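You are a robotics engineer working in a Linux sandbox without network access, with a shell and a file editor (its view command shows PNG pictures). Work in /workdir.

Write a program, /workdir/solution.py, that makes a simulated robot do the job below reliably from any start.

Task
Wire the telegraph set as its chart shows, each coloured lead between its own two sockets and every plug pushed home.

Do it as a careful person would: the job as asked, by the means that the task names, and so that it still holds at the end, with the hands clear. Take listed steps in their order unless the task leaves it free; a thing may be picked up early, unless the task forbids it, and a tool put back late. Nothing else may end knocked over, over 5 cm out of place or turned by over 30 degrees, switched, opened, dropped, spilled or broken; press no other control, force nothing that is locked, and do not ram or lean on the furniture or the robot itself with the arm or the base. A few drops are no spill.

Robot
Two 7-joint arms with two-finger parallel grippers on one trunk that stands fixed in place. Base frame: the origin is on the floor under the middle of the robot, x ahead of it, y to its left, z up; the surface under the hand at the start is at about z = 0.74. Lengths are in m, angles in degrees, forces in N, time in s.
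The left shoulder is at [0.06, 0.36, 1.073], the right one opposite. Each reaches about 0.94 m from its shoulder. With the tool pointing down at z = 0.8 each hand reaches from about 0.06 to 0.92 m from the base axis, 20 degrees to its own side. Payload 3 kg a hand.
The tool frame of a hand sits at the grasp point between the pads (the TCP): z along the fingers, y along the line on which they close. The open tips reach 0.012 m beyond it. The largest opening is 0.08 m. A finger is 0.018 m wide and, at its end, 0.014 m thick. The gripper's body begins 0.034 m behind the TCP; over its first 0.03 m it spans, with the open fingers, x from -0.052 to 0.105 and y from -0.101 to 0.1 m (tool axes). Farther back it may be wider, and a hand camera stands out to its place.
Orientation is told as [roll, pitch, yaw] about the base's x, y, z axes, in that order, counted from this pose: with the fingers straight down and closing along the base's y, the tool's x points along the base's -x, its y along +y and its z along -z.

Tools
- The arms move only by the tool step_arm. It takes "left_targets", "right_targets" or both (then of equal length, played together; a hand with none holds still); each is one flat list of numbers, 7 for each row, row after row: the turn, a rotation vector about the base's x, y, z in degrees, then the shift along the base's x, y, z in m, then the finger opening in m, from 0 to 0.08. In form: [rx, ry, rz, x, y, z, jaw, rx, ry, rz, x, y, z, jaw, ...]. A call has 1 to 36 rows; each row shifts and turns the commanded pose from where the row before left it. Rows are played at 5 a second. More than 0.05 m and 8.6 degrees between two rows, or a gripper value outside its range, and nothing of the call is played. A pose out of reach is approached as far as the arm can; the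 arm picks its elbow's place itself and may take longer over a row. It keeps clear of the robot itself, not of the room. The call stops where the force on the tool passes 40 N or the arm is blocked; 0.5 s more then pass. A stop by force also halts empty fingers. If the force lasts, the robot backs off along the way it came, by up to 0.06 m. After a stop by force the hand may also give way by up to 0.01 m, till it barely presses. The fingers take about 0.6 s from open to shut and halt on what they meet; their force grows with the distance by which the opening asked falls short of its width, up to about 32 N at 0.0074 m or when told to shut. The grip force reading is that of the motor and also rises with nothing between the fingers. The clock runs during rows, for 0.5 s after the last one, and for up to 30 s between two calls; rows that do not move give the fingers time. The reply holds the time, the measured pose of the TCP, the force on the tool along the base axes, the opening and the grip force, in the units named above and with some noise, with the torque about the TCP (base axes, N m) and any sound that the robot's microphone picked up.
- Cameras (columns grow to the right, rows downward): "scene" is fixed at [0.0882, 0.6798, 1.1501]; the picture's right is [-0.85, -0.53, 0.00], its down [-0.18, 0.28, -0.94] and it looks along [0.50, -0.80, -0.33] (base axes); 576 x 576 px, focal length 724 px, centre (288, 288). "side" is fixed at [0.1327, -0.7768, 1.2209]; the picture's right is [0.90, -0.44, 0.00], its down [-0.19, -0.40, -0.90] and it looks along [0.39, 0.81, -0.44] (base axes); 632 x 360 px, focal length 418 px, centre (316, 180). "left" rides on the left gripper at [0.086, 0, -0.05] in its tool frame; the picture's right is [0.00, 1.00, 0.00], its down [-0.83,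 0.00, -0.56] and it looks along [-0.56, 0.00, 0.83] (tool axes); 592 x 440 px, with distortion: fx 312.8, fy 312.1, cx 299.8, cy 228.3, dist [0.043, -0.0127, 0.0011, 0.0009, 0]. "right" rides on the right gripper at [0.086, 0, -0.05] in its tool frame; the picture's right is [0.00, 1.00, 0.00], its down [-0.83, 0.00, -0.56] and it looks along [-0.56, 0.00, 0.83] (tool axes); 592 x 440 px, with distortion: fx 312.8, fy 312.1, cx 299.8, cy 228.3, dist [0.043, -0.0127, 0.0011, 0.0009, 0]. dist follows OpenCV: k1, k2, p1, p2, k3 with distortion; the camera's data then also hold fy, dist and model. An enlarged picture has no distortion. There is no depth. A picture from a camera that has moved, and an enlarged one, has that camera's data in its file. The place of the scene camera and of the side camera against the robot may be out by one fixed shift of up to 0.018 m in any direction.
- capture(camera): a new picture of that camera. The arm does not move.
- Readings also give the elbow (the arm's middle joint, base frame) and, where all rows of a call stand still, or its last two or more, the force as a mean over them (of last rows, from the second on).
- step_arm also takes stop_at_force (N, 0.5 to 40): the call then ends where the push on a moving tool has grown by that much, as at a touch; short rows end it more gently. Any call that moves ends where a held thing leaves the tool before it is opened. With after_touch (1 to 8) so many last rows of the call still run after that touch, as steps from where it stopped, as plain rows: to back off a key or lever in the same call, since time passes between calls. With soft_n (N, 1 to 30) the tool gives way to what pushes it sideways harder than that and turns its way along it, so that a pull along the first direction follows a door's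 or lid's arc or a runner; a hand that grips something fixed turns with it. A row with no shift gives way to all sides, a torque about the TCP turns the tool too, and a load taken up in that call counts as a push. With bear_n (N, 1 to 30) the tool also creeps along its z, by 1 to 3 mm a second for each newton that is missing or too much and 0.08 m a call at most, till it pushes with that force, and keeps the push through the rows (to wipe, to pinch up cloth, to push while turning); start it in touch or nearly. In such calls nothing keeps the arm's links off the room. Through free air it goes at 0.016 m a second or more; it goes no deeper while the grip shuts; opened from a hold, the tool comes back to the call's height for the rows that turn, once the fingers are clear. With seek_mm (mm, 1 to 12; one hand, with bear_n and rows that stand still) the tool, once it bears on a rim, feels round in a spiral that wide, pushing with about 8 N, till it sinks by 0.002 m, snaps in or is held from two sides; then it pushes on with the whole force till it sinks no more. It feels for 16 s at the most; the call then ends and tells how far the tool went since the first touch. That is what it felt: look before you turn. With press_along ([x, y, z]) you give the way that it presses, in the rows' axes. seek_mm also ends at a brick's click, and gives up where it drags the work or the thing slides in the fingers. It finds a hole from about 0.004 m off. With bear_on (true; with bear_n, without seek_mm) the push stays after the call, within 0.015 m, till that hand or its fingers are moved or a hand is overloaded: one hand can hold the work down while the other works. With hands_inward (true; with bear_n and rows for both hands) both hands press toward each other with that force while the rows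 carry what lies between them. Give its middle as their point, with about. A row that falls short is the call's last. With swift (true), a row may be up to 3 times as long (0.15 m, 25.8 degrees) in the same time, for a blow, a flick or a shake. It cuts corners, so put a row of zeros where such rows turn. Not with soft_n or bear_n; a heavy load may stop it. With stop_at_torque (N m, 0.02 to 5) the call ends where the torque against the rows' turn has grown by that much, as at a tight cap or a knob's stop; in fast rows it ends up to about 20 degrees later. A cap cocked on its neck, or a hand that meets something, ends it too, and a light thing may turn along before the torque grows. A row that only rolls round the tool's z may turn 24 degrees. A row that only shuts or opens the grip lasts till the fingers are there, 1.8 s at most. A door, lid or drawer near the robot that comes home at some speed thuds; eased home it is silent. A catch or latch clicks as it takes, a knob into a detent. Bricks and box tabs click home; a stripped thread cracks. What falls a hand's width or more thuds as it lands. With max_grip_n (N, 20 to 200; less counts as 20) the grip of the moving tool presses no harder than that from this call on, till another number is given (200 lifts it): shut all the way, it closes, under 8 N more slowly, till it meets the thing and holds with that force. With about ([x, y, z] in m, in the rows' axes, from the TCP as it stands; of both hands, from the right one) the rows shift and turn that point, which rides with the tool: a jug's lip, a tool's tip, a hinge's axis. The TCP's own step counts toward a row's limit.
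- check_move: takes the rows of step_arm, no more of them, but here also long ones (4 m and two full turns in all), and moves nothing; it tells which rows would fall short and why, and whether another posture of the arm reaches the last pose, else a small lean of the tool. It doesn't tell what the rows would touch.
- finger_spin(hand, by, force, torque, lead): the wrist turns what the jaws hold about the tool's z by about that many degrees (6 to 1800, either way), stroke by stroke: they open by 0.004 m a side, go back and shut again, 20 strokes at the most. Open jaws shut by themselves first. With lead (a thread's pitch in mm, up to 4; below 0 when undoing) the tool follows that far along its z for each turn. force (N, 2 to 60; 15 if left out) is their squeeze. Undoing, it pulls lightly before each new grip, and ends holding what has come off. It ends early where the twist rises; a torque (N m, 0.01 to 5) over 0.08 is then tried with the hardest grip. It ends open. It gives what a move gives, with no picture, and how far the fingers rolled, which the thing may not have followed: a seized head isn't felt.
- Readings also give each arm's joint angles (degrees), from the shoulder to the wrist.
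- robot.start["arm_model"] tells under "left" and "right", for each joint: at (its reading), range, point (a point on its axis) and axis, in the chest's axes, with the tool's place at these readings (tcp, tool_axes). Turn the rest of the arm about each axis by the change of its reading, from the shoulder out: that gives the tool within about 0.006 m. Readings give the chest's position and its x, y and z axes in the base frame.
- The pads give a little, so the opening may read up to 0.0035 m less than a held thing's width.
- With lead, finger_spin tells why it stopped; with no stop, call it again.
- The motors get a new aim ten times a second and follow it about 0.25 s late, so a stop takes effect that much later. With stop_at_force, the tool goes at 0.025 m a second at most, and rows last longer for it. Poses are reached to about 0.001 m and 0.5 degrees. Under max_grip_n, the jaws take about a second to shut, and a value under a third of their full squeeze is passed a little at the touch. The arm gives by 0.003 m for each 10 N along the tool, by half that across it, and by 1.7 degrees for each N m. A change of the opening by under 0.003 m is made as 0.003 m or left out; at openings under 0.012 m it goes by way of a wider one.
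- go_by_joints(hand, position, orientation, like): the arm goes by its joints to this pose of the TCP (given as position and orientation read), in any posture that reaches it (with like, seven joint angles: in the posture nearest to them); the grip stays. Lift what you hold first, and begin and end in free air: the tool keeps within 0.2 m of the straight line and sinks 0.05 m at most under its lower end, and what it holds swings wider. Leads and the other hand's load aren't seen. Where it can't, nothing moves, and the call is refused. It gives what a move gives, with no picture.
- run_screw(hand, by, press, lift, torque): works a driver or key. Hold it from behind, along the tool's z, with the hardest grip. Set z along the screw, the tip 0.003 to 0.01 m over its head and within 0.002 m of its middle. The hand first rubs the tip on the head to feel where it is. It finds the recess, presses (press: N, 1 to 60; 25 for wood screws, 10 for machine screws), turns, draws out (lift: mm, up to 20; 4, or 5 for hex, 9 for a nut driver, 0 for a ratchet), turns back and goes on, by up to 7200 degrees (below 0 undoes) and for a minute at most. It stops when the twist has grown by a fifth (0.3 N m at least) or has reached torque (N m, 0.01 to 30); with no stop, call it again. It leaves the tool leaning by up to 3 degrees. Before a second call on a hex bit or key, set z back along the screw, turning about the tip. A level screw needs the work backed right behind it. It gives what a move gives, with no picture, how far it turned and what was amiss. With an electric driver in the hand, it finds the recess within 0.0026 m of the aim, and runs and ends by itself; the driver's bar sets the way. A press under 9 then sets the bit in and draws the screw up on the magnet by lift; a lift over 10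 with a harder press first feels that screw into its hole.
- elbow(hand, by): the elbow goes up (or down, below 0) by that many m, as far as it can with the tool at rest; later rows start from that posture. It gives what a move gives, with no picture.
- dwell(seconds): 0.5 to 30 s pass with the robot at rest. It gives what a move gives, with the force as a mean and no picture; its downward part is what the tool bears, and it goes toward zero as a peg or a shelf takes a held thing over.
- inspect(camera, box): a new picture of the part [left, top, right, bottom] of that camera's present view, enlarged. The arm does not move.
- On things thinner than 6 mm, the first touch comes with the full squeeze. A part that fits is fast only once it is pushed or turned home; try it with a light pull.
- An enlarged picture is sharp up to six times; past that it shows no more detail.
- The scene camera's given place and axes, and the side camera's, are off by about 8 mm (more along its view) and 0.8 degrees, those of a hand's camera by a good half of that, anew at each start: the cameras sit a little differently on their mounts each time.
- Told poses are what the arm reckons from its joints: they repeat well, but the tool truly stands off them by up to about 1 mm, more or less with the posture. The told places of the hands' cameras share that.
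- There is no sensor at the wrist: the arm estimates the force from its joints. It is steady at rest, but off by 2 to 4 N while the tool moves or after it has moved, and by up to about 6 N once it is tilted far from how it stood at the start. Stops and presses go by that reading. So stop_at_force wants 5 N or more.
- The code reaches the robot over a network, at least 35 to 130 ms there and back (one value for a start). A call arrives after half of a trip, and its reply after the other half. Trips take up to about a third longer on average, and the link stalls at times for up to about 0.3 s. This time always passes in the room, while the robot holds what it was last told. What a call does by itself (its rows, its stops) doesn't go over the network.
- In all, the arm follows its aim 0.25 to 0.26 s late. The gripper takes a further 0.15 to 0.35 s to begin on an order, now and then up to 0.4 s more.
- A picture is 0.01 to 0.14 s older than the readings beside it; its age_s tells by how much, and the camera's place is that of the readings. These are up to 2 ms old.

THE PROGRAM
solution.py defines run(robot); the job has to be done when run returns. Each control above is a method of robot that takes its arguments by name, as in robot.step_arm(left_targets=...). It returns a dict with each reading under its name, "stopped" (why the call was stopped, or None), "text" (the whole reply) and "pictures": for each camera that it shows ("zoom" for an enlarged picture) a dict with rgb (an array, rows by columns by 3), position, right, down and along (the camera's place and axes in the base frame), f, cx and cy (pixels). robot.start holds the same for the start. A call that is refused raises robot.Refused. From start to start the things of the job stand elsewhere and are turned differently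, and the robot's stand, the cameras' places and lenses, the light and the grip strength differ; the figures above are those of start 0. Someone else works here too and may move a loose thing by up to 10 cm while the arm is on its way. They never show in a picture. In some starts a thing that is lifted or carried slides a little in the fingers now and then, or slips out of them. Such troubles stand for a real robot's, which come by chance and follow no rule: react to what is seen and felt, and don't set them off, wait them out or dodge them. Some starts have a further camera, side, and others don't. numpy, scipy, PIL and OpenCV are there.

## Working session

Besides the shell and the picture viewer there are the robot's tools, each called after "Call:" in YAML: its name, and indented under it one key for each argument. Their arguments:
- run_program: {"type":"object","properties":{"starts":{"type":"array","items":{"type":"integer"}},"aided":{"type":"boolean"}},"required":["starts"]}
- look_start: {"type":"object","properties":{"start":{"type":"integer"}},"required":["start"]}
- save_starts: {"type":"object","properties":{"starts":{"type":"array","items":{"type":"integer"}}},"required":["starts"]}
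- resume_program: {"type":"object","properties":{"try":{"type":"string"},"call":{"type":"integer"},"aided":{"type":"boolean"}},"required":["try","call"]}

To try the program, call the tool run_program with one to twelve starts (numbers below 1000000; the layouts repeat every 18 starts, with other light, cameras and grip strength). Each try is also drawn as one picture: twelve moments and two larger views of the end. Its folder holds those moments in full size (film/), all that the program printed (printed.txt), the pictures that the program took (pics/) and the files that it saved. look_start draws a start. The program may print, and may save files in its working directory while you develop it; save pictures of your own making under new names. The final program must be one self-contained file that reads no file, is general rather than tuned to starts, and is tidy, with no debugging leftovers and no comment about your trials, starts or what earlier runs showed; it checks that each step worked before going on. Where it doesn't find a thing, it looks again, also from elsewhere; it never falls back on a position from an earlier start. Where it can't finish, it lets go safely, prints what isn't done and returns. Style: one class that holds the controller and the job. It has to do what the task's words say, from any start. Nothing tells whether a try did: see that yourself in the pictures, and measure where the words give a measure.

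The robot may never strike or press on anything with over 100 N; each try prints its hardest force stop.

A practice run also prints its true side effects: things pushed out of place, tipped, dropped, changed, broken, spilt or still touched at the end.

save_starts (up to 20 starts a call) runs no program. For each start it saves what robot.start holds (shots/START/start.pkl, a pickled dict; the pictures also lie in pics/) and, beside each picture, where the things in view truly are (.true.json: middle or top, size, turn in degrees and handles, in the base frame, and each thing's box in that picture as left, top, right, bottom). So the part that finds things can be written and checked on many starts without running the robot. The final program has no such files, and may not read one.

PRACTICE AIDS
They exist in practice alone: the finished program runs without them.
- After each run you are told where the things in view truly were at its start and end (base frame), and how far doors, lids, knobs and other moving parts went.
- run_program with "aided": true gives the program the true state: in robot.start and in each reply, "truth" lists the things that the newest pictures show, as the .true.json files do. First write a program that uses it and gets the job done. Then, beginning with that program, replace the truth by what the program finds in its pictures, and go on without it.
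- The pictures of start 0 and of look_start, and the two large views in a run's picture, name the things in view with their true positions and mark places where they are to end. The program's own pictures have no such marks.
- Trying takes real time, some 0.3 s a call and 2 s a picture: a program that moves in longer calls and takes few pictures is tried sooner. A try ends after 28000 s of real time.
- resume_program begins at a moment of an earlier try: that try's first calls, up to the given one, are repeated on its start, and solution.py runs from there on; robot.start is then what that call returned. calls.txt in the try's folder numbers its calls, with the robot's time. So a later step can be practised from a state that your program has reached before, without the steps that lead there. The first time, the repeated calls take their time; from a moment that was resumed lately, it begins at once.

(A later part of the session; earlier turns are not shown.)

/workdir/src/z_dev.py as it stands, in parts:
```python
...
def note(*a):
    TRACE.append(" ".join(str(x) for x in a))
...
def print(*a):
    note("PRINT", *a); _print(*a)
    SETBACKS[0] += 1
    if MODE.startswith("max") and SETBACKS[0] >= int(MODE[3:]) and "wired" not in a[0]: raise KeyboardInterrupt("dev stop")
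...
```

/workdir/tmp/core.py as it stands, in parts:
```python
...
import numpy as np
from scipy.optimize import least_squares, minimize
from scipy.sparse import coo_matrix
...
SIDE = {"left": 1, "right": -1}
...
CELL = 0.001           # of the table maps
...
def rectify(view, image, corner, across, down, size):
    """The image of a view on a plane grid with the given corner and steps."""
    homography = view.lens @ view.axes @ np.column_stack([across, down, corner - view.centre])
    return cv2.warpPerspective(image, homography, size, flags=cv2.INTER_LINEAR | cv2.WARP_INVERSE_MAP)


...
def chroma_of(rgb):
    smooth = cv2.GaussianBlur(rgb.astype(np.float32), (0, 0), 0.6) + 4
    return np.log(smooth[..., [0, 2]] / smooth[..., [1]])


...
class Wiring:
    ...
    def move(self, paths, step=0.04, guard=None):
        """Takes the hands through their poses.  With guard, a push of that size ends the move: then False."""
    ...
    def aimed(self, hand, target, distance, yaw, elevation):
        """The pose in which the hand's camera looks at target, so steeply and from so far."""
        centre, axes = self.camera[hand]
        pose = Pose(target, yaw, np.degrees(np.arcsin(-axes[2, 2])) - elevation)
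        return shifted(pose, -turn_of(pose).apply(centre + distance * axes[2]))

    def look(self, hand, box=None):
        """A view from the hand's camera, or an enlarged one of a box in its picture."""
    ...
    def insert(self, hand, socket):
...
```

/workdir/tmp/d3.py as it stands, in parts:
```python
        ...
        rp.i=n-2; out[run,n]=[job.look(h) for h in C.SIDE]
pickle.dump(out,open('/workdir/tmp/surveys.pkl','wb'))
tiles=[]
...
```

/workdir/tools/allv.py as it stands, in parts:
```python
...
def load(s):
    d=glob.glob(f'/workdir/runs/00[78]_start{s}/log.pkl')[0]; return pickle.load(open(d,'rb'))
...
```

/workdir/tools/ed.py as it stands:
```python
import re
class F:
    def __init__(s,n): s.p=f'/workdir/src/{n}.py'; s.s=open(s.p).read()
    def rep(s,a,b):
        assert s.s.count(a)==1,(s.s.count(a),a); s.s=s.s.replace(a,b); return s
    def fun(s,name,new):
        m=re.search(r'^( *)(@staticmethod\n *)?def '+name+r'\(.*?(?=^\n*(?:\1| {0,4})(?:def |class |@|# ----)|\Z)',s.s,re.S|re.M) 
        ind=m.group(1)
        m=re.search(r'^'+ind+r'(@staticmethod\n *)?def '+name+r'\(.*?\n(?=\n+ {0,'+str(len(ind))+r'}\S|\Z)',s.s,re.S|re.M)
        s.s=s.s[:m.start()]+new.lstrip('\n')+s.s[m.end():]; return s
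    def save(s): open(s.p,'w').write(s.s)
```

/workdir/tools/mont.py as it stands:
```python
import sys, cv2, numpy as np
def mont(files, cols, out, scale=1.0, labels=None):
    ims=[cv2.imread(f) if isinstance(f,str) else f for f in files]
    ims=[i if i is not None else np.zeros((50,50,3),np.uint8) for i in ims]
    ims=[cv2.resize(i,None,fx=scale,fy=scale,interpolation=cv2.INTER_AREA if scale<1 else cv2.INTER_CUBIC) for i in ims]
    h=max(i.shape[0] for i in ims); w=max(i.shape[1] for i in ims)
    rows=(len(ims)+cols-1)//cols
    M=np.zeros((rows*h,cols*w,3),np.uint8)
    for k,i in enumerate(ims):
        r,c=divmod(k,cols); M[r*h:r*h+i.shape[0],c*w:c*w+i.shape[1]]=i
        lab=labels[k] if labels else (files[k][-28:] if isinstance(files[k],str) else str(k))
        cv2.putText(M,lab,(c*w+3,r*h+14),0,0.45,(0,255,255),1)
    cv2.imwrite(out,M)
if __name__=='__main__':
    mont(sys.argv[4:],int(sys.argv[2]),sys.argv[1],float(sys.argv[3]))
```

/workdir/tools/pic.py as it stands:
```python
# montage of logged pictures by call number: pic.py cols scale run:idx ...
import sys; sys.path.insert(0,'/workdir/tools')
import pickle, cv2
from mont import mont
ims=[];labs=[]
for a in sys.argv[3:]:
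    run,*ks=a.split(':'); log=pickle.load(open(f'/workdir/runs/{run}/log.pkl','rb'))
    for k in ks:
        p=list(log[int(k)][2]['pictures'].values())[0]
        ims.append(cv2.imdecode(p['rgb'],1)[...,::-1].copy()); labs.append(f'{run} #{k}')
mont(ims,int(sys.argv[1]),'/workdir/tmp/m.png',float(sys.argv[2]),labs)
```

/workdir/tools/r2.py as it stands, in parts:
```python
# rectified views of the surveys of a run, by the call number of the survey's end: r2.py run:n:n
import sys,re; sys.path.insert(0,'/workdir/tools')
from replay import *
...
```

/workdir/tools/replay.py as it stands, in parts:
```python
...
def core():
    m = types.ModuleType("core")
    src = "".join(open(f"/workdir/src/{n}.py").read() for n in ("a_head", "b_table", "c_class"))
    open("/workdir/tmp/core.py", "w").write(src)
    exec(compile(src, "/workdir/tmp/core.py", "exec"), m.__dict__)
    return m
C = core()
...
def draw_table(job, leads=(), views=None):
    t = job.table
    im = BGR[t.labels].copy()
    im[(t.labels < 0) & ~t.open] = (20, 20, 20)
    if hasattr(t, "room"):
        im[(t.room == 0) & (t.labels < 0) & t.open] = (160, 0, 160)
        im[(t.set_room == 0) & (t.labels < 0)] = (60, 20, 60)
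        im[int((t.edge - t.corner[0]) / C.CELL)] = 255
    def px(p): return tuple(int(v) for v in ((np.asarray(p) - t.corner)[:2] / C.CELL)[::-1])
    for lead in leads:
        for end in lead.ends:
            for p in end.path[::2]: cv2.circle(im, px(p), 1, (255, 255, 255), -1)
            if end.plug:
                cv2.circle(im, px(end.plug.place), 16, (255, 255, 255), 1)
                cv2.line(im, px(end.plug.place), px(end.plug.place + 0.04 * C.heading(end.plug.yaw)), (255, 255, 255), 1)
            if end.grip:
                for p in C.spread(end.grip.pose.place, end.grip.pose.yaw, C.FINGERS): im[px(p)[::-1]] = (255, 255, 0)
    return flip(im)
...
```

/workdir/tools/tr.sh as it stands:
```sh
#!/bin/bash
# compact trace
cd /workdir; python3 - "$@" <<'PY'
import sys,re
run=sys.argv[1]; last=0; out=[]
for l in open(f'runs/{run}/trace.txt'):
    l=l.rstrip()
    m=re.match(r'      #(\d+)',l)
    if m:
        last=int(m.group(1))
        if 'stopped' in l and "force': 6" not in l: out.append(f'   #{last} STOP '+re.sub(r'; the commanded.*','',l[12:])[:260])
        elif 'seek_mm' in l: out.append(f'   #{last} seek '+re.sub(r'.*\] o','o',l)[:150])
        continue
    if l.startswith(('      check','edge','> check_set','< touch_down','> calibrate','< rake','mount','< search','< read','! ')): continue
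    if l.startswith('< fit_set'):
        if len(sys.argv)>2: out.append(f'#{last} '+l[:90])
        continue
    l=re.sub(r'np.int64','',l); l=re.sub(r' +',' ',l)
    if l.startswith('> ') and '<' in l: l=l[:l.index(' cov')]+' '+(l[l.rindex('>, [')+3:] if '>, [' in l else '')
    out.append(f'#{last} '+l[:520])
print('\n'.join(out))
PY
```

View /workdir/tmp/m.png

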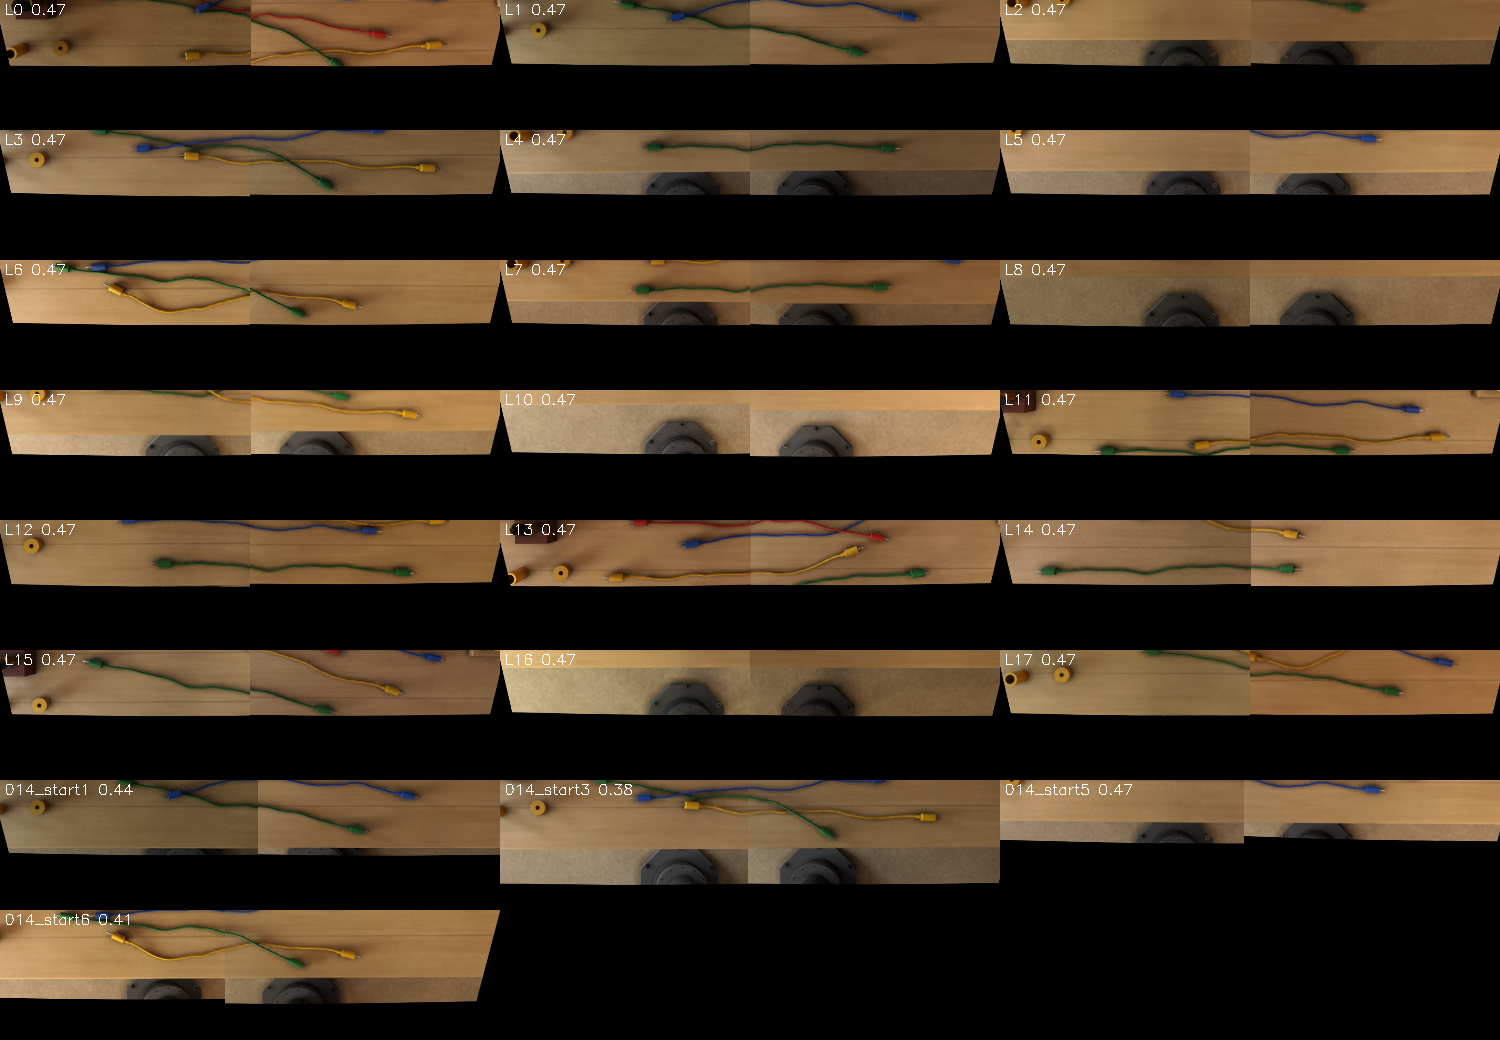

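```bash
cd /workdir && python3 - <<'E'
import sys; sys.path.insert(0,'/workdir/tools')
from ed import F
b=F('b_table')
b.rep('''def fit_plug(table, colour, near):''','''def find_edge(views, corner):
    """How far ahead the table's wood begins beside the greyer floor, searched from corner on; or None."""
    steps = []
    for view in views:
        greyness = chroma_of(view.rgb) @ np.float32([-1, 1])
        strip, seen = (rectify(view, image, corner + [0, view.centre[1] - 0.22, 0], [0, CELL, 0], [CELL, 0, 0], (440, 260))
                       for image in (greyness, (view.rgb.max(-1) > 0).astype(np.float32)))
        strip = cv2.blur(strip, (5, 9))
        seen = cv2.erode(seen, np.ones((15, 7), np.uint8)) > 0.99
        steps.append((strip[:-12] - strip[12:]) * (seen[:-12] & seen[12:]))
    drops = np.median(np.hstack(steps), axis=1)
    return corner[0] + CELL * (drops.argmax() + 6) if drops.max() > 0.05 else None


def fit_plug(table, colour, near):''')
b.save()
E
cat > tmp/d4.py <<'E'
import sys; sys.path.insert(0,'/workdir/tools')
from r2 import *
S=pickle.load(open('/workdir/tmp/surveys.pkl','rb'))
src=open('/workdir/tmp/core.py').read().replace("return corner[0] + CELL * (drops.argmax() + 6) if drops.max() > 0.05 else None","k=drops.argmax(); d=drops.copy(); d[max(0,k-14):k+15]=0; return round(corner[0] + CELL * (k + 6),3), round(float(drops.max()),3), round(float(d.max()),3)")
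D={}; exec(src,D)
last=None
for (run,n),vs in S.items():
    r=D['find_edge'](vs,np.array([0.22,0,0.74]))
    print(('\n'+run if run!=last else ''),*r,end=' |'); last=run
E
python3 tmp/d4.py
```

```text
L0 0.471 0.207 0.04 |
L1 0.459 0.02 0.015 |
L2 0.377 0.169 0.018 |
L3 0.381 0.03 0.021 |
L4 0.376 0.191 0.127 |
L5 0.373 0.158 0.04 |
L6 0.373 0.024 0.021 |
L7 0.372 0.184 0.14 |
L8 0.423 0.235 0.014 |
L9 0.368 0.209 0.037 |
L10 0.424 0.122 0.027 |
L11 0.343 0.19 0.015 |
L12 0.461 0.031 0.023 |
L13 0.341 0.217 0.066 |
L14 0.365 0.094 0.021 |
L15 0.374 0.018 0.015 |
L16 0.423 0.215 0.017 |
L17 0.408 0.02 0.011 |
014_start1 0.321 0.205 0.019 | 0.322 0.194 0.019 | 0.321 0.205 0.029 | 0.417 0.031 0.012 | 0.32 0.222 0.031 | 0.323 0.189 0.029 | 0.321 0.203 0.026 | 0.321 0.209 0.025 | 0.322 0.191 0.03 | 0.321 0.203 0.035 | 0.32 0.206 0.033 | 0.322 0.194 0.035 | 0.322 0.195 0.034 | 0.322 0.19 0.038 | 0.321 0.195 0.031 |
014_start3 0.321 0.22 0.034 | 0.321 0.229 0.147 | 0.321 0.224 0.138 | 0.321 0.227 0.16 | 0.321 0.229 0.048 | 0.322 0.223 0.029 | 0.322 0.23 0.031 | 0.321 0.228 0.038 | 0.321 0.226 0.041 | 0.321 0.238 0.051 | 0.321 0.238 0.062 | 0.321 0.226 0.099 | 0.32 0.232 0.059 | 0.32 0.233 0.148 | 0.321 0.238 0.034 |
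014_start5 0.373 0.184 0.034 | 0.373 0.188 0.037 | 0.373 0.185 0.125 | 0.373 0.185 0.057 | 0.373 0.188 0.028 | 0.468 0.025 0.014 | 0.371 0.188 0.028 | 0.373 0.189 0.033 | 0.374 0.184 0.032 | 0.374 0.182 0.033 | 0.374 0.19 0.031 | 0.374 0.186 0.032 | 0.374 0.188 0.034 | 0.374 0.185 0.032 |
014_start6 0.321 0.173 0.025 | 0.321 0.175 0.025 | 0.463 0.246 0.171 | 0.321 0.173 0.029 | 0.321 0.176 0.043 | 0.321 0.179 0.044 | 0.376 0.043 0.021 | 0.322 0.202 0.041 | 0.321 0.173 0.034 | 0.321 0.17 0.034 | 0.321 0.169 0.036 | 0.32 0.174 0.038 | 0.321 0.171 0.035 | 0.32 0.173 0.036 | 0.322 0.17 0.039 | 0.321 0.174 0.02 | 0.321 0.172 0.017 | 0.321 0.169 0.017 | 0.321 0.172 0.02 | 0.321 0.17 0.021 | 0.321 0.172 0.018 | 0.32 0.165 0.018 | 0.321 0.168 0.016 | 0.321 0.172 0.018 | 0.32 0.17 0.019 | 0.321 0.172 0.026 | 0.321 0.17 0.023 | 0.321 0.188 0.028 | 0.321 0.178 0.025 | 0.318 0.234 0.029 | 0.321 0.185 0.029 | 0.321 0.177 0.025 | 0.318 0.235 0.029 | 0.321 0.187 0.029 | 0.322 0.179 0.026 | 0.319 0.237 0.028 | 0.321 0.184 0.027 | 0.321 0.174 0.025 | 0.319 0.235 0.028 | 0.321 0.191 0.027 | 0.321 0.178 0.027 | 0.318 0.235 0.029 |
```

```bash
cd /workdir && python3 - <<'E'
import sys; sys.path.insert(0,'/workdir/tools')
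from ed import F
b=F('b_table')
b.fun('find_edge','''
def find_edge(views, corner):
    """How far ahead the wooden table begins beside the greyer floor, searched from corner on; or None."""
    drops = 0.0
    for view in views:
        greyness = cv2.warpAffine(chroma_of(view.rgb) @ np.float32([-1, 1]), np.eye(2, 3), view.rgb.shape[1::-1])
        strip = rectify(view, greyness, corner + [0, view.centre[1] - 0.25, 0], [0, CELL, 0], [CELL, 0, 0], (500, 260))
        profile = median_filter(np.median(strip, axis=1), 31, mode="nearest")
        drops += (profile[:-10] - profile[10:]) / len(views)
    rows = np.flatnonzero(drops > 0.6 * drops.max())
    return corner[0] + CELL * (np.median(rows) + 5) if drops.max() > 0.05 else None
''')
b.fun('find_edge','''
def find_edge(view, corner):
    """How far ahead the wooden table begins beside the greyer floor, searched from corner on; or None."""
    strip = rectify(view, view.rgb, corner + [0, view.centre[1] - 0.25, 0], [0, CELL, 0], [CELL, 0, 0], (500, 260))
    first = np.argmax(np.mean(strip.max(-1) > 0, axis=1) > 0.9) + 3
    greyness = median_filter(np.median(chroma_of(strip[first:]) @ [-1, 1], axis=1), 31, mode="nearest")
    drops = greyness[:-10] - greyness[10:]
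    if drops.max() < 0.06:
        return None
    return corner[0] + CELL * (first + 5 + np.median(np.flatnonzero(drops > 0.8 * drops.max())))
''')
b.save()
a=F('a_head'); a.rep("from scipy.optimize","from scipy.ndimage import median_filter\nfrom scipy.optimize").save()
E
cat > tmp/d4.py <<'E'
import sys; sys.path.insert(0,'/workdir/tools')
from r2 import *
S=pickle.load(open('/workdir/tmp/surveys.pkl','rb'))
last=None
for (run,n),vs in S.items():
    if n>330: continue
    r=[C.find_edge(v,np.array([0.22,0,0.74])) for v in vs]
    print(('\n'+run if run!=last and not run.startswith('L') else run if run!=last else ''),*[x and round(x*1000) for x in r],end=' |'); last=run
E
python3 tmp/d4.py
```

```text
L0 None 472 |L1 None None |L2 378 376 |L3 None None |L4 372 377 |L5 375 372 |L6 None None |L7 374 370 |L8 422 424 |L9 368 375 |L10 430 418 |L11 340 349 |L12 None None |L13 None None |L14 None None |L15 None None |L16 422 422 |L17 None None |
014_start1 321 320 | 321 320 | 321 320 | None None | 320 320 | 321 321 | 321 320 | 320 320 | 321 320 | 320 320 | 320 320 | 320 320 | 321 320 |
014_start3 320 322 | 320 322 | 320 322 | 320 322 | 320 322 | 320 322 | 320 322 | 320 322 | 320 322 | 320 322 | 320 322 |
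014_start5 373 370 | 373 370 | 373 370 | 373 370 | 373 370 | None None | 372 370 | 373 370 | 374 370 | 373 370 | 373 370 | 374 370 | 374 370 |
014_start6 320 322 | 320 322 | 320 322 | 320 322 | 320 322 | 320 322 | None None | 320 324 | 320 313 | 321 314 | 320 312 | 320 313 | 320 312 |
```

```bash
cd /workdir && python3 - <<'E'
import sys; sys.path.insert(0,'/workdir/tools')
from ed import F
c=F('c_class')
c.rep('''        self.calibrated = False
''','''        self.edge = None                # how far ahead the table begins
''')
c.rep('''        self.calibrated = True
''','''        self.edge = self.measure_edge()

    def measure_edge(self):
        """Looks down at the table's front edge; if it does not show, only a strip before the set is trusted."""
        x = self.set_pose[0]
        self.move({hand: [self.aimed(hand, np.array([x - 0.14, 0.2 * side, self.table_z]), 0.4, 0.0, 82.0)]
                   for hand, side in SIDE.items()})
        found = [find_edge(self.look(hand), np.array([x - 0.42, 0.0, self.table_z])) for hand in SIDE]
        return min((edge for edge in found if edge), default=x - 0.25)
''')
c.rep("if not self.calibrated:","if self.edge is None:")
c.rep('''        greyness, seen = table.scores[:220, 220:-220, 3], table.open[:220, 220:-220]
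        drops = np.median((greyness[:-8] - greyness[8:]) * (seen[:-8] & seen[8:]), axis=1)
        first_row = drops.argmax() + 4 if drops.max() > 0.04 else seen.any(1).argmax()
        table.edge = table.corner[0] + CELL * first_row

''','')
c.rep("odd[:first_row + 5] = False","odd[:max(0, int((self.edge + 0.008 - table.corner[0]) / CELL))] = False")
c.rep("Adds to the map the table's front edge and the room left by the set, its wired loops and other things.","Adds to the map the room that is left by the set, by its wired loops and by other things.")
c.s=c.s.replace("self.table.edge","self.edge").replace("table.edge","self.edge")
c.rep("Finds the cameras' mounts, the set's pose and the table's height and colour from views all round.","Finds the cameras' mounts, the set's pose and the table's height, colour and edge from views all round.")
c.save()
z=F('z_dev'); z.rep('''        if name == "survey": note("edge", a[0].table.edge)
''','').rep("a[0].table_z, a[0].table_chroma)","a[0].table_z, a[0].table_chroma, 'edge', a[0].edge)").save()
E
sed -i 's/im\[int((t.edge - t.corner\[0\]) \/ C.CELL)\] = 255/im[max(0,int((job.edge - t.corner[0]) \/ C.CELL))] = 255/' tools/replay.py
python3 tools/build.py full
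```

```text
(no output)
```

Call:
run_program:
  starts: [3,5,6,10]
  aided: true

```text
start 3: the program ran to its end; ended at 203 s after 160 calls; force stops 0; side effects: none; picture: runs/019_start3/film.png
truly, at the start (base frame, m): red lead middle [0.503, 0.03, 0.743]; red plug middle [0.504, 0.268, 0.747], turned 0.0 degrees; red plug middle [0.502, -0.208, 0.747], turned 180.0 degrees; yellow lead middle [0.392, -0.12, 0.743]; yellow plug middle [0.409, 0.117, 0.747], turned -4.0 degrees; yellow plug middle [0.382, -0.358, 0.747], turned 177.0 degrees; blue lead middle [0.443, -0.024, 0.743]; blue plug middle [0.425, 0.213, 0.747], turned 2.0 degrees; blue plug middle [0.459, -0.262, 0.747], turned -175.0 degrees; green lead middle [0.423, 0.066, 0.744]; green plug middle [0.462, 0.3, 0.747], turned -8.0 degrees; green plug middle [0.351, -0.156, 0.747], turned 147.0 degrees; telegraph set middle [0.639, 0.004, 0.813], turned -96.0 degrees; new wheel middle [0.53, -0.485, 0.772], turned -90.0 degrees; wiring chart middle [0.843, -0.028, 0.873], turned -89.0 degrees; lens tube middle [0.605, 0.465, 0.8], turned -90.0 degrees
truly, at the end (base frame, m): red lead middle [0.454, 0.142, 0.757]; red plug middle [0.583, 0.177, 0.774], turned -96.0 degrees; red plug middle [0.575, 0.105, 0.774], turned -96.0 degrees; yellow lead middle [0.392, -0.12, 0.743]; yellow plug middle [0.408, 0.117, 0.747], turned -4.0 degrees; yellow plug middle [0.382, -0.358, 0.747], turned 177.0 degrees; blue lead middle [0.43, -0.024, 0.743]; blue plug middle [0.425, 0.214, 0.747], turned 4.0 degrees; blue plug middle [0.406, -0.259, 0.747], turned 165.0 degrees; green lead middle [0.423, 0.068, 0.744]; green plug middle [0.459, 0.303, 0.747], turned -7.0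 degrees; green plug middle [0.351, -0.155, 0.747], turned 148.0 degrees; telegraph set middle [0.639, 0.004, 0.813], turned -96.0 degrees; wiring chart middle [0.843, -0.028, 0.873], turned -89.0 degrees; optics block middle [0.55, 0.465, 0.757], turned -90.0 degrees; lens tube middle [0.605, 0.465, 0.8], turned -90.0 degrees
Traceback (most recent call last):
  File "solution.py", line 1426, in run
    else: job.run()
          ~~~~~~~^^
  File "solution.py", line 1324, in run
    done = self.attempt(self.step)
  File "solution.py", line 1317, in attempt
    return action()
  File "solution.py", line 1418, in snap_step
    SNAPS[len(rec.log) - 1] = pickle.dumps(state_of(job)); note("== step at", len(rec.log) - 1)
                              ~~~~~~~~~~~~^^^^^^^^^^^^^^^
_pickle.PicklingError: Can't pickle <class '<run_path>.Pose'>: import of module '<run_path>' failed

steps: rake rake rake wire

start 5: the program ran to its end; ended at 148 s after 118 calls; force stops 0; side effects: none; picture: runs/019_start5/film.png
truly, at the start (base frame, m): red lead middle [0.569, -0.012, 0.743]; red plug middle [0.568, 0.226, 0.747], turned 0.0 degrees; red plug middle [0.569, -0.25, 0.747], turned -180.0 degrees; yellow lead middle [0.475, -0.094, 0.743]; yellow plug middle [0.483, 0.141, 0.747], turned -8.0 degrees; yellow plug middle [0.469, -0.331, 0.747], turned 178.0 degrees; blue lead middle [0.469, -0.016, 0.744]; blue plug middle [0.515, 0.217, 0.747], turned -10.0 degrees; blue plug middle [0.441, -0.25, 0.747], turned 175.0 degrees; green lead middle [0.527, 0.128, 0.743]; green plug middle [0.552, 0.365, 0.747], turned -6.0 degrees; green plug middle [0.5, -0.108, 0.747], turned 174.0 degrees; new wheel middle [0.58, -0.435, 0.772], turned -90.0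 degrees; knurled nut middle [0.455, 0.47, 0.747], turned -90.0 degrees; wheel stand middle [0.62, -0.435, 0.756], turned -90.0 degrees; swivel mirror middle [0.544, 0.515, 0.784], turned -75.0 degrees
truly, at the end (base frame, m): red lead middle [0.539, 0.156, 0.758]; red plug middle [0.668, 0.191, 0.774], turned -94.0 degrees; red plug middle [0.662, 0.119, 0.774], turned -94.0 degrees; yellow lead middle [0.475, -0.094, 0.743]; yellow plug middle [0.482, 0.142, 0.747], turned -6.0 degrees; yellow plug middle [0.468, -0.331, 0.747], turned 178.0 degrees; blue lead middle [0.468, -0.015, 0.744]; blue plug middle [0.516, 0.218, 0.747], turned -13.0 degrees; blue plug middle [0.441, -0.25, 0.747], turned 175.0 degrees; green lead middle [0.527, 0.128, 0.743]; green plug middle [0.552, 0.365, 0.747], turned -6.0 degrees; green plug middle [0.5, -0.108, 0.747], turned 174.0 degrees; telegraph set middle [0.729, 0.02, 0.813], turned -94.0 degrees; brass column middle [0.45, 0.555, 0.757], turned -90.0 degrees; swivel mirror middle [0.544, 0.515, 0.784], turned -75.0 degrees; knurled nut middle [0.455, 0.47, 0.747], turned -90.0 degrees
Traceback (most recent call last):
  File "solution.py", line 1426, in run
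    else: job.run()
          ~~~~~~~^^
  File "solution.py", line 1324, in run
    done = self.attempt(self.step)
  File "solution.py", line 1317, in attempt
    return action()
  File "solution.py", line 1418, in snap_step
    SNAPS[len(rec.log) - 1] = pickle.dumps(state_of(job)); note("== step at", len(rec.log) - 1)
                              ~~~~~~~~~~~~^^^^^^^^^^^^^^^
_pickle.PicklingError: Can't pickle <class '<run_path>.Pose'>: import of module '<run_path>' failed

steps: rake wire

start 6: the program ran to its end; ended at 180 s after 142 calls; force stops 0; side effects: none; picture: runs/019_start6/film.png
truly, at the start (base frame, m): red lead middle [0.531, 0.044, 0.743]; red plug middle [0.53, 0.282, 0.747], turned 0.0 degrees; red plug middle [0.532, -0.194, 0.747], turned -180.0 degrees; yellow lead middle [0.378, 0.036, 0.743]; yellow plug middle [0.406, 0.263, 0.747], turned -26.0 degrees; yellow plug middle [0.369, -0.2, 0.747], turned 166.0 degrees; blue lead middle [0.462, 0.058, 0.743]; blue plug middle [0.45, 0.295, 0.747], turned 3.0 degrees; blue plug middle [0.471, -0.18, 0.747], turned -177.0 degrees; green lead middle [0.416, 0.13, 0.744]; green plug middle [0.448, 0.365, 0.747], turned -10.0 degrees; green plug middle [0.351, -0.095, 0.747], turned 156.0 degrees; lens tube middle [0.605, 0.565, 0.8], turned -90.0 degrees; swivel mirror middle [0.494, 0.565, 0.784], turned -75.0 degrees; black eyepiece middle [0.55, 0.565, 0.77], turned -90.0 degrees; new wheel middle [0.53, -0.385, 0.772], turned -90.0 degrees
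truly, at the end (base frame, m): red lead middle [0.492, 0.047, 0.743]; red plug middle [0.489, 0.284, 0.747], turned 4.0 degrees; red plug middle [0.467, -0.188, 0.747], turned 177.0 degrees; yellow lead middle [0.378, 0.036, 0.743]; yellow plug middle [0.406, 0.264, 0.747], turned -26.0 degrees; yellow plug middle [0.368, -0.2, 0.747], turned 166.0 degrees; blue lead middle [0.459, 0.057, 0.743]; blue plug middle [0.45, 0.295, 0.747], turned 2.0 degrees; blue plug middle [0.454, -0.181, 0.747], turned 177.0 degrees; green lead middle [0.485, 0.202, 0.756]; green plug middle [0.601, 0.326, 0.774], turned -92.0 degrees; green plug middle [0.589, 0.066, 0.774], turned -93.0 degrees; telegraph set middle [0.665, 0.099, 0.813], turned -93.0 degrees; brass column middle [0.4, 0.605, 0.757], turned -90.0 degrees; swivel mirror middle [0.494, 0.565, 0.784], turned -75.0 degrees; knurled nut middle [0.405, 0.52, 0.747], turned -90.0 degrees
Traceback (most recent call last):
  File "solution.py", line 1426, in run
    else: job.run()
          ~~~~~~~^^
  File "solution.py", line 1324, in run
    done = self.attempt(self.step)
  File "solution.py", line 1317, in attempt
    return action()
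  File "solution.py", line 1418, in snap_step
    SNAPS[len(rec.log) - 1] = pickle.dumps(state_of(job)); note("== step at", len(rec.log) - 1)
                              ~~~~~~~~~~~~^^^^^^^^^^^^^^^
_pickle.PicklingError: Can't pickle <class '<run_path>.Pose'>: import of module '<run_path>' failed

steps: rake rake wire

start 10: the program ran to its end; ended at 197 s after 176 calls; force stops 0; side effects: none; picture: runs/019_start10/film.png
truly, at the start (base frame, m): red lead middle [0.713, 0.076, 0.743]; red plug middle [0.759, 0.31, 0.747], turned -11.0 degrees; red plug middle [0.666, -0.157, 0.747], turned 170.0 degrees; yellow lead middle [0.515, -0.031, 0.743]; yellow plug middle [0.505, 0.207, 0.747], turned 3.0 degrees; yellow plug middle [0.527, -0.268, 0.747], turned -177.0 degrees; blue lead middle [0.586, -0.123, 0.743]; blue plug middle [0.582, 0.115, 0.747], turned 0.0 degrees; blue plug middle [0.586, -0.361, 0.747], turned -180.0 degrees; green lead middle [0.491, -0.123, 0.743]; green plug middle [0.474, 0.115, 0.747], turned 4.0 degrees; green plug middle [0.506, -0.36, 0.747], turned -176.0 degrees; knurled nut middle [0.505, 0.37, 0.747], turned -90.0 degrees; telegraph set middle [0.761, -0.076, 0.815], turned -90.0 degrees; swivel mirror middle [0.594, 0.415, 0.784], turned -75.0 degrees; new wheel middle [0.63, -0.535, 0.772], turned -90.0 degrees
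truly, at the end (base frame, m): red lead middle [0.713, 0.076, 0.743]; red plug middle [0.759, 0.31, 0.747], turned -11.0 degrees; red plug middle [0.666, -0.157, 0.747], turned 170.0 degrees; yellow lead middle [0.571, -0.148, 0.755]; yellow plug middle [0.688, -0.04, 0.776], turned -90.0 degrees; yellow plug middle [0.688, -0.242, 0.775], turned -90.0 degrees; blue lead middle [0.586, -0.123, 0.743]; blue plug middle [0.582, 0.115, 0.747], turned 0.0 degrees; blue plug middle [0.586, -0.361, 0.747], turned -180.0 degrees; green lead middle [0.492, -0.123, 0.743]; green plug middle [0.475, 0.114, 0.747], turned 4.0 degrees; green plug middle [0.507, -0.361, 0.747], turned -179.0 degrees; telegraph set middle [0.762, -0.076, 0.815], turned -90.0 degrees; wiring chart middle [0.992, 0.02, 0.873], turned -93.0 degrees; new wheel middle [0.63, -0.535, 0.772], turned -90.0 degrees; clock bridge middle [0.655, -0.745, 0.817], turned -90.0 degrees
setback: the red lead cannot be gripped anywhere
setback: the red lead cannot be gripped anywhere
setback: the red lead cannot be gripped anywhere
Traceback (most recent call last):
  File "solution.py", line 1426, in run
    else: job.run()
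          ~~~~~~~^^
  File "solution.py", line 1324, in run
    done = self.attempt(self.step)
  File "solution.py", line 1317, in attempt
    return action()
  File "solution.py", line 1418, in snap_step
    SNAPS[len(rec.log) - 1] = pickle.dumps(state_of(job)); note("== step at", len(rec.log) - 1)
                              ~~~~~~~~~~~~^^^^^^^^^^^^^^^
_pickle.PicklingError: Can't pickle <class '<run_path>.Pose'>: import of module '<run_path>' failed

steps: relay rake rake relay rake rake relay rake rake wire
```

```bash
cd /workdir && python3 - <<'E'
import sys; sys.path.insert(0,'/workdir/tools')
from ed import F
z=F('z_dev'); z.rep('''    s["pictures"] = {h:''','''    s["picked_at"] = {}
    s["pictures"] = {h:''').save()
E
tools/tr.sh 019_start10 | cut -c1-420 | head -24; grep ^mount runs/019*/trace.txt | sed 's/mount.*edge/edge/'; grep -A22 "> insert" runs/019_start3/trace.txt | cut -c1-230 | head -26; python3 tools/r2.py 019_start10:30 -l
```

```text
#0 == step at 0
#30 < survey (<red cov [[ 0.692 -0.022] noplug L145 NOGRIP] [[ 0.666 -0.156] -101 m0.96 L145 NOGRIP]>, <yellow cov [[0.506 0.204] 94 m0.97 L480 l -0.04] [[ 0.526 -0.266] -89 m0.95 L480 r 1.01]>, <green cov [[0.472 0.112] 94 m0.97 L480 l 1.05] [[ 0.504 -0.358] -87 m0.96 L480 r -0.07]>, <blue cov [[0.582 0.112] 90 m0.96 L480 l -0.02] [[ 0.584 -0.359] -89 m0.95 L480 r -0.07]>) 1.1s
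#40 < survey (<red cov TRAPPED [[0.76 0.308] 78 m0.95 L490 NOGRIP] [[ 0.665 -0.153] -101 m0.97 L490 NOGRIP]>, <yellow cov [[0.506 0.206] 94 m0.96 L480 l -0.04] [[ 0.526 -0.265] -89 m0.96 L480 r 1.00]>, <green cov [[0.474 0.114] 94 m0.98 L480 l 1.04] [[ 0.504 -0.355] -88 m0.97 L480 r -0.07]>, <blue cov[(1)] [[0.582 0.114] 90 m0.95 L600 l -0.02] [[ 0.584 -0.358] -90 m0.95 L600 r -0.07]>) 1.1s
#40 > relay (<red 
#40 > rake (0, [[0.76 0.308] 78 m0.95 L490 NOGRIP])
#40 > rake (0, [[ 0.665 -0.153] -101 m0.97 L490 NOGRIP])
#40 PRINT setback: the red lead cannot be gripped anywhere
#47 == step at 47
#54 < survey (<red cov [[ 0.692 -0.024] noplug L140 NOGRIP] [[ 0.664 -0.154] -101 m0.96 L140 NOGRIP]>, <yellow cov [[0.506 0.206] 94 m0.96 L480 l -0.04] [[ 0.526 -0.264] -89 m0.96 L480 r 1.01]>, <green cov [[0.474 0.114] 94 m0.97 L480 l 1.04] [[ 0.504 -0.356] -87 m0.96 L480 r -0.07]>, <blue cov [[0.582 0.114] 90 m0.96 L480 l -0.02] [[ 0.584 -0.357] -89 m0.96 L480 r -0.07]>) 1.0s
#64 < survey (<red cov TRAPPED [[0.76 0.308] 77 m0.95 L490 NOGRIP] [[ 0.667 -0.154] -101 m0.97 L490 NOGRIP]>, <yellow cov [[0.506 0.206] 95 m0.97 L480 l -0.04] [[ 0.526 -0.265] -89 m0.96 L480 r 1.01]>, <green cov [[0.474 0.114] 94 m0.98 L480 l 1.03] [[ 0.504 -0.356] -87 m0.97 L480 r -0.07]>, <blue cov [[0.582 0.114] 90 m0.95 L480 l -0.02] [[ 0.584 -0.357] -90 m0.94 L480 r -0.07]>) 1.2s
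#64 > relay (<red 
#64 > rake (0, [[0.76 0.308] 77 m0.95 L490 NOGRIP])
#64 > rake (0, [[ 0.667 -0.154] -101 m0.97 L490 NOGRIP])
#64 PRINT setback: the red lead cannot be gripped anywhere
#71 == step at 71
#78 < survey (<red cov [[ 0.692 -0.024] noplug L140 NOGRIP] [[ 0.664 -0.154] -101 m0.96 L140 NOGRIP]>, <yellow cov [[0.506 0.206] 94 m0.96 L480 l -0.04] [[ 0.526 -0.264] -89 m0.96 L480 r 1.01]>, <green cov [[0.474 0.114] 94 m0.97 L480 l 1.04] [[ 0.504 -0.356] -86 m0.96 L480 r -0.07]>, <blue cov [[0.582 0.114] 90 m0.96 L485 l -0.02] [[ 0.584 -0.36 ] -89 m0.95 L485 r -0.07]>) 1.2s
#88 < survey (<red cov TRAPPED [[0.76 0.308] 78 m0.96 L490 NOGRIP] [[ 0.666 -0.154] -101 m0.97 L490 NOGRIP]>, <yellow cov [[0.506 0.206] 94 m0.96 L480 l -0.04] [[ 0.526 -0.264] -89 m0.96 L480 r 1.01]>, <green cov [[0.472 0.114] 94 m0.98 L480 l 1.02] [[ 0.504 -0.355] -87 m0.97 L480 r -0.07]>, <blue cov [[0.582 0.114] 90 m0.95 L480 l -0.02] [[ 0.584 -0.357] -91 m0.94 L480 r -0.07]>) 1.1s
#88 > relay (<red 
#88 > rake (0, [[0.76 0.308] 78 m0.96 L490 NOGRIP])
#88 > rake (0, [[ 0.666 -0.154] -101 m0.97 L490 NOGRIP])
#88 PRINT setback: the red lead cannot be gripped anywhere
#95 == step at 95
#102 < survey (<red cov [[ 0.692 -0.024] noplug L140 NOGRIP] [[ 0.664 -0.154] -101 m0.96 L140 NOGRIP]>, <yellow cov [[0.506 0.206] 94 m0.97 L480 l -0.04] [[ 0.526 -0.264] -89 m0.96 L480 r 1.01]>, <green cov [[0.474 0.114] 94 m0.97 L480 l 1.04] [[ 0.504 -0.356] -87 m0.96 L480 r -0.07]>, <blue cov [[0.582 0.114] 90 m0.95 L485 l -0.02] [[ 0.584 -0.36 ] -90 m0.95 L485 r -0.07]>) 1.1s
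#112 < survey (<red cov TRAPPED [[0.76 0.308] 78 m0.95 L490 NOGRIP] [[ 0.665 -0.153] -101 m0.97 L490 NOGRIP]>, <yellow cov [[0.506 0.206] 94 m0.97 L480 l -0.04] [[ 0.526 -0.265] -89 m0.96 L480 r 1.01]>, <green cov [[0.474 0.114] 93 m0.98 L480 l 1.03] [[ 0.504 -0.356] -87 m0.97 L480 r -0.07]>, <blue cov[(1)] [[0.582 0.114] 90 m0.94 L585 l -0.02] [[ 0.584 -0.358] -90 m0.93 L585 r -0.07]>) 0.9s
runs/019_start10/trace.txt:edge 0.4198858339026498
runs/019_start3/trace.txt:edge 0.19452068296368977
runs/019_start5/trace.txt:edge 0.36918745308374223
runs/019_start6/trace.txt:edge 0.3198524468307516
> insert (left, 1)
      #120 t149.5  l [0.527, 0.2119, 0.8425] [0.0, -11.9, -5.8] F[0.4, 0.1, 0.4] o0.0122 r [0.4157, -0.0881, 0.919] [-0.1, -11.9, -5.9] F[-0.6, -1.0, 0.2] o0.0125 
      #121 capture {'camera': 'left'}
< fit_set ([ 0.5766  0.0103  0.7735 -5.8633 -0.1449], ((0, 1, 2, 3))) 0.0s
< aim_at [0.5935 0.1754 0.7731] 0.0s
      #122 inspect {'camera': 'left', 'box': [211, 278, 393, 415]}
< fit_held_plug ([ 0.0149  0.0001 -0.0156], -11.01, 1.151) 0.4s
      #123 t154.6 {'stop_at_force': 10} l [0.558, 0.1792, 0.7854] [-0.3, -10.7, -6.2] F[0.2, -1.0, -0.9] o0.0122 
      #124 t155.4 {'stop_at_force': 10} l [0.5578, 0.179, 0.7855] [0.1, -11.3, -5.7] F[1.0, -0.9, -1.8] o0.0122 
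      #125 t158.2 {'stop_at_force': 9} l [0.5665, 0.1776, 0.785] [0.1, -11.2, -5.9] F[-1.9, -2.3, -3.0] o0.0122 
      #126 t159.2  l [0.5673, 0.1778, 0.7853] [0.2, -11.1, -5.9] F[-3.8, -1.7, -2.7] o0.0122 
      #127 t160.2  l [0.5689, 0.1774, 0.785] [0.2, -11.1, -5.8] F[-3.7, -1.3, -3.2] o0.0122 
      #128 t161.2  l [0.5705, 0.1772, 0.7848] [0.2, -11.1, -5.8] F[-3.9, -0.1, -2.4] o0.0122 
      #129 t162.2  l [0.5714, 0.1771, 0.785] [0.2, -11.0, -5.8] F[-6.6, 1.0, -2.0] o0.0122 
      #130 t163.2  l [0.5721, 0.177, 0.7849] [0.2, -11.0, -5.7] F[-9.6, 1.9, -1.7] o0.0122 
      #131 t164.1  l [0.5725, 0.177, 0.7849] [0.2, -10.9, -5.7] F[-11.9, 2.4, -0.9] o0.0122 
      #132 t165.2  l [0.5732, 0.1769, 0.785] [0.3, -10.8, -5.7] F[-14.2, 3.7, 0.2] o0.0122 
      #133 t166.2  l [0.5757, 0.1767, 0.785] [0.2, -10.9, -5.6] F[-12.0, 2.0, 0.1] o0.0122 
      #134 t167.2  l [0.5769, 0.1764, 0.7851] [0.2, -10.9, -5.7] F[-12.1, 1.0, 0.2] o0.0122  heard: snap
      #135 t168.2  l [0.5773, 0.1764, 0.7851] [0.3, -10.8, -5.8] F[-13.9, 1.7, 0.8] o0.0122 
      #136 t169.2  l [0.5773, 0.1764, 0.785] [0.2, -11.0, -5.8] F[-4.5, 0.8, -1.6] o0.0122 
< push_home True 0.0s
      #137 t170.8  l [0.5773, 0.1764, 0.785] [0.2, -11.1, -5.8] F[0.6, -1.8, -0.9] o0.0264 
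--
> insert (right, 2)
      #140 t178.1  l [0.3588, 0.5995, 1.0188] [-0.3, -0.1, -0.3] F[2.3, -0.8, 0.0] o0.0264 r [0.5145, 0.0808, 0.8436] [0.2, -12.0, -5.5] F[-0.3, 1.1, -0.4] o0.0125 
```

View /workdir/tmp/o.png

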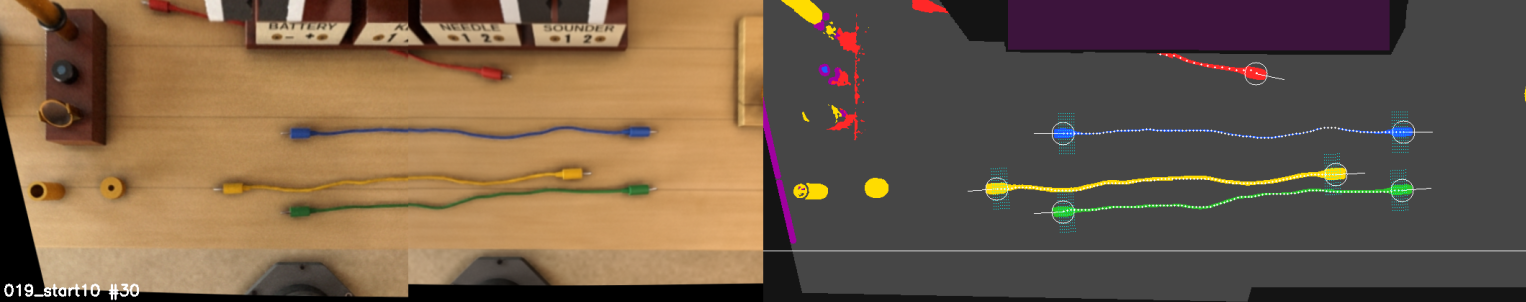

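```bash
cd /workdir && grep -v "^      check" runs/012_start10/trace.txt | cut -c1-200 | sed -n '/survey/,$p' | head -14; cat runs/009_start10/printed.txt runs/009_start7/printed.txt runs/010_start10/printed.txt | cut -c1-200 | head -30; grep -n "capture" runs/019_start3/trace.txt | sed -n 12,13p; python3 tools/pic.py 2 0.9 019_start3:19:20
```

```text
< survey (<red cov TRAPPED [[0.596 0.414] -64 m0.71 L760 NOGRIP] [[ 0.666 -0.152] -101 m0.97 L760 NOGRIP]>, <yellow cov  [[0.506 0.206] 94 m0.97 L480 l -0.04] [[ 0.526 -0.264] -89 m0.96 L480 r 1.01]>,
edge 0.42036488959182583
[758 308 754] [-0.9, -1.8, -0.2] 0.0127  
[758 308 757] [-0.3, -1.1, -1.5] 0.0127  
[748 303 756] [0.4, -1.0, -2.9] 0.0127  
[737 298 756] [1.7, -2.3, -2.2] 0.0127  
[726 293 758] [1.7, 0.6, -1.4] 0.0127  
[715 288 757] [-0.5, -0.1, -2.2] 0.0127  
[705 283 757] [0.4, -0.6, -1.7] 0.0127  
[694 278 757] [-0.5, 0.3, -0.6] 0.0127  
[683 273 757] [1.0, 0.1, -2.5] 0.0127  
[672 268 756] [-0.7, -0.3, -1.9] 0.0127  
[661 262 757] [0.5, -0.3, -1.5] 0.0127  
[651 257 757] [-1.1, 0.5, -1.4] 0.0127  
[639 252 756] [2.5, -0.8, -1.8] 0.0127  
[629 247 757] [1.2, 1.2, -1.7] 0.0127  
[620 241 757] [6.5, -1.7, -2.2] 0.0127  
[612 236 758] [12.3, -3.5, -1.6] 0.0129  
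[615 235 758] [-0.2, 0.0, -2.8] 0.03  
[607 238 906] [-0.1, -0.6, -3.6] 0.03  
[620 221 754] [-0.6, -2.6, 1.3] 0.0127  
[620 221 757] [-0.9, -3.1, 0.4] 0.0127  
[608 220 756] [1.7, -3.5, -0.3] 0.0127  
[597 217 757] [4.1, -7.6, -1.6] 0.0127  
[587 214 758] [9.1, -8.6, -4.0] 0.0127  
[576 213 758] [8.4, -10.7, -1.0] 0.0127  
[560 216 757] [0.1, -2.4, 1.5] 0.0127  
[549 215 758] [1.1, -1.0, -1.0] 0.0127  
[536 213 757] [-0.1, -2.0, -1.1] 0.0127  
[524 212 757] [-0.2, 0.2, 1.2] 0.0127  
[512 211 757] [-0.2, -1.4, 0.5] 0.0127  
[501 210 757] [0.5, -1.7, -0.1] 0.0127  
25:      #19 capture {'camera': 'left'}
26:      #20 capture {'camera': 'right'}
```

View /workdir/tmp/m.png

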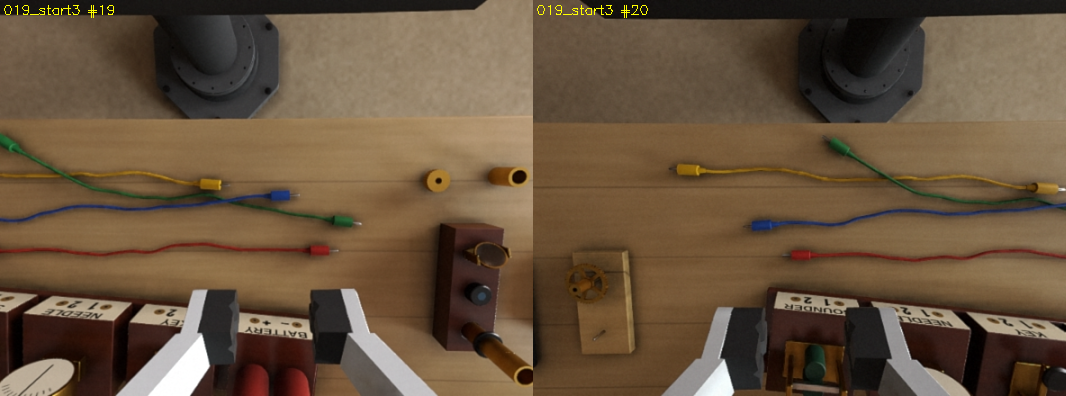

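```bash
cd /workdir && grep -l "0.758\|trap\|peel" tools/e*.py; cat tools/e8.py | head -50; ls runs/009_start10 runs/010_start10
```

```text
def run(robot):
    x=X(robot); h='left'; out=[]
    def show(h,tag=''):
        if tag=='go' and not x.st['stopped']: return
        out.append('%s F%.0f%s%s'%(np.round(np.array(x.st[h+'_position'][:2])*1000).astype(int),np.linalg.norm(x.st[h+'_ft_force']),'!' if x.st['stopped'] else '',''.join(l for l in x.last['text'].split('\n') if l.startswith('heard'))))
    x.show=show
    pl=max([q for q in robot.start['truth'] if q['name']=='red plug'],key=lambda q:q['centre'][1])
    c=np.array(pl['centre']); psi=pl['yaw']+90; d=np.array([np.cos(np.radians(psi)),np.sin(np.radians(psi)),0])
    x.go('right',[0.45,-0.3,1.0],ori(0,0,0))
    if c[0]<0.7:
        f=open('cm.txt','w'); print(robot.start['arm_model']['right']['range'],file=f)
        def chk(h,p,psi,tilt=12):
            p0,R=x.pose(h); hov=np.array(p)+[0,0,.15]
            rows=[0,0,psi,*(hov-p0),0.08, *Rot.from_matrix(ori(0,-tilt,psi)@ori(0,0,psi).T).as_rotvec(degrees=True),0,0,-0.15,0.08]
            return robot.check_move(**{h+'_targets':[float(v) for v in rows]})['text']
        x.go('left',[0.45,0.25,1.0],ori(0,0,0))
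        for X_ in (0.32,0.5,0.68):
            for y in (-0.05,0.1,0.25,0.4):
                for psi in (60,75,90,105,120,135,150,165):
                    t=chk('left',[X_,y,0.756],psi)
                    if not t.startswith('every'): break
                print('left',X_,y,psi,t[28:110],file=f)
        x.go('left',[0.45,0.36,1.0],ori(0,0,0))
        for X_ in (0.32,0.5,0.68):
            for y in (0.05,-0.2,-0.45):
                for psi in (-60,-90,-120,-150,-179):
                    t=chk('right',[X_,y,0.756],psi)
                    if not t.startswith('every'): break
                print('right',X_,y,psi,t[28:110],file=f)
        x.go('right',[0.45,-0.6,1.0],ori(0,0,0))
        for X_ in (0.55,0.62,0.7):
            for y in (-0.1,-0.15,-0.2,-0.25,-0.3,-0.35):
                t=chk('left',[X_,y,0.782],0)
                if not t.startswith('every'): break
            print('left insert',X_,y,t[28:110],file=f)
        for X_ in (0.36,0.33,0.3,0.27,0.24,0.2):
            print('back',X_,chk('left',[X_,0.21,0.98],60,12)[:110],file=f)
        return
    R=ori(0,-5,psi)
    g=c-d*0.002; g[2]=0.754
    x.go(h,g+[0,0,0.2],R,jaw=0.03); x.go(h,g+[0,0,0.03],R);
    x.go(h,g,R,stop_at_force=10); x.rel(h,[0,0,0],2,jaw=0.0); x.rel(h,[0,0,0.02],1)
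    x.go(h,g+[-0.06,0,0.02],ori(0,-5,psi+15))
    x.go(h,g+[-0.11,-0.03,0.02],ori(0,-5,psi+30))
    x.snap('scene')
    pull=np.array([-0.93,-0.37,0])
    for i in range(20):
        x.rel(h,pull*0.012,3,stop_at_force=15)
        if i%4==3: x.snap('scene')
        if np.linalg.norm(x.st[h+'_ft_force'])>27: break
runs/009_start10:
calls.txt
film
film.png
log.pkl
pics
printed.txt
solution.py

runs/010_start10:
calls.txt
cm.txt
film
film.png
log.pkl
pics
printed.txt
solution.py
```

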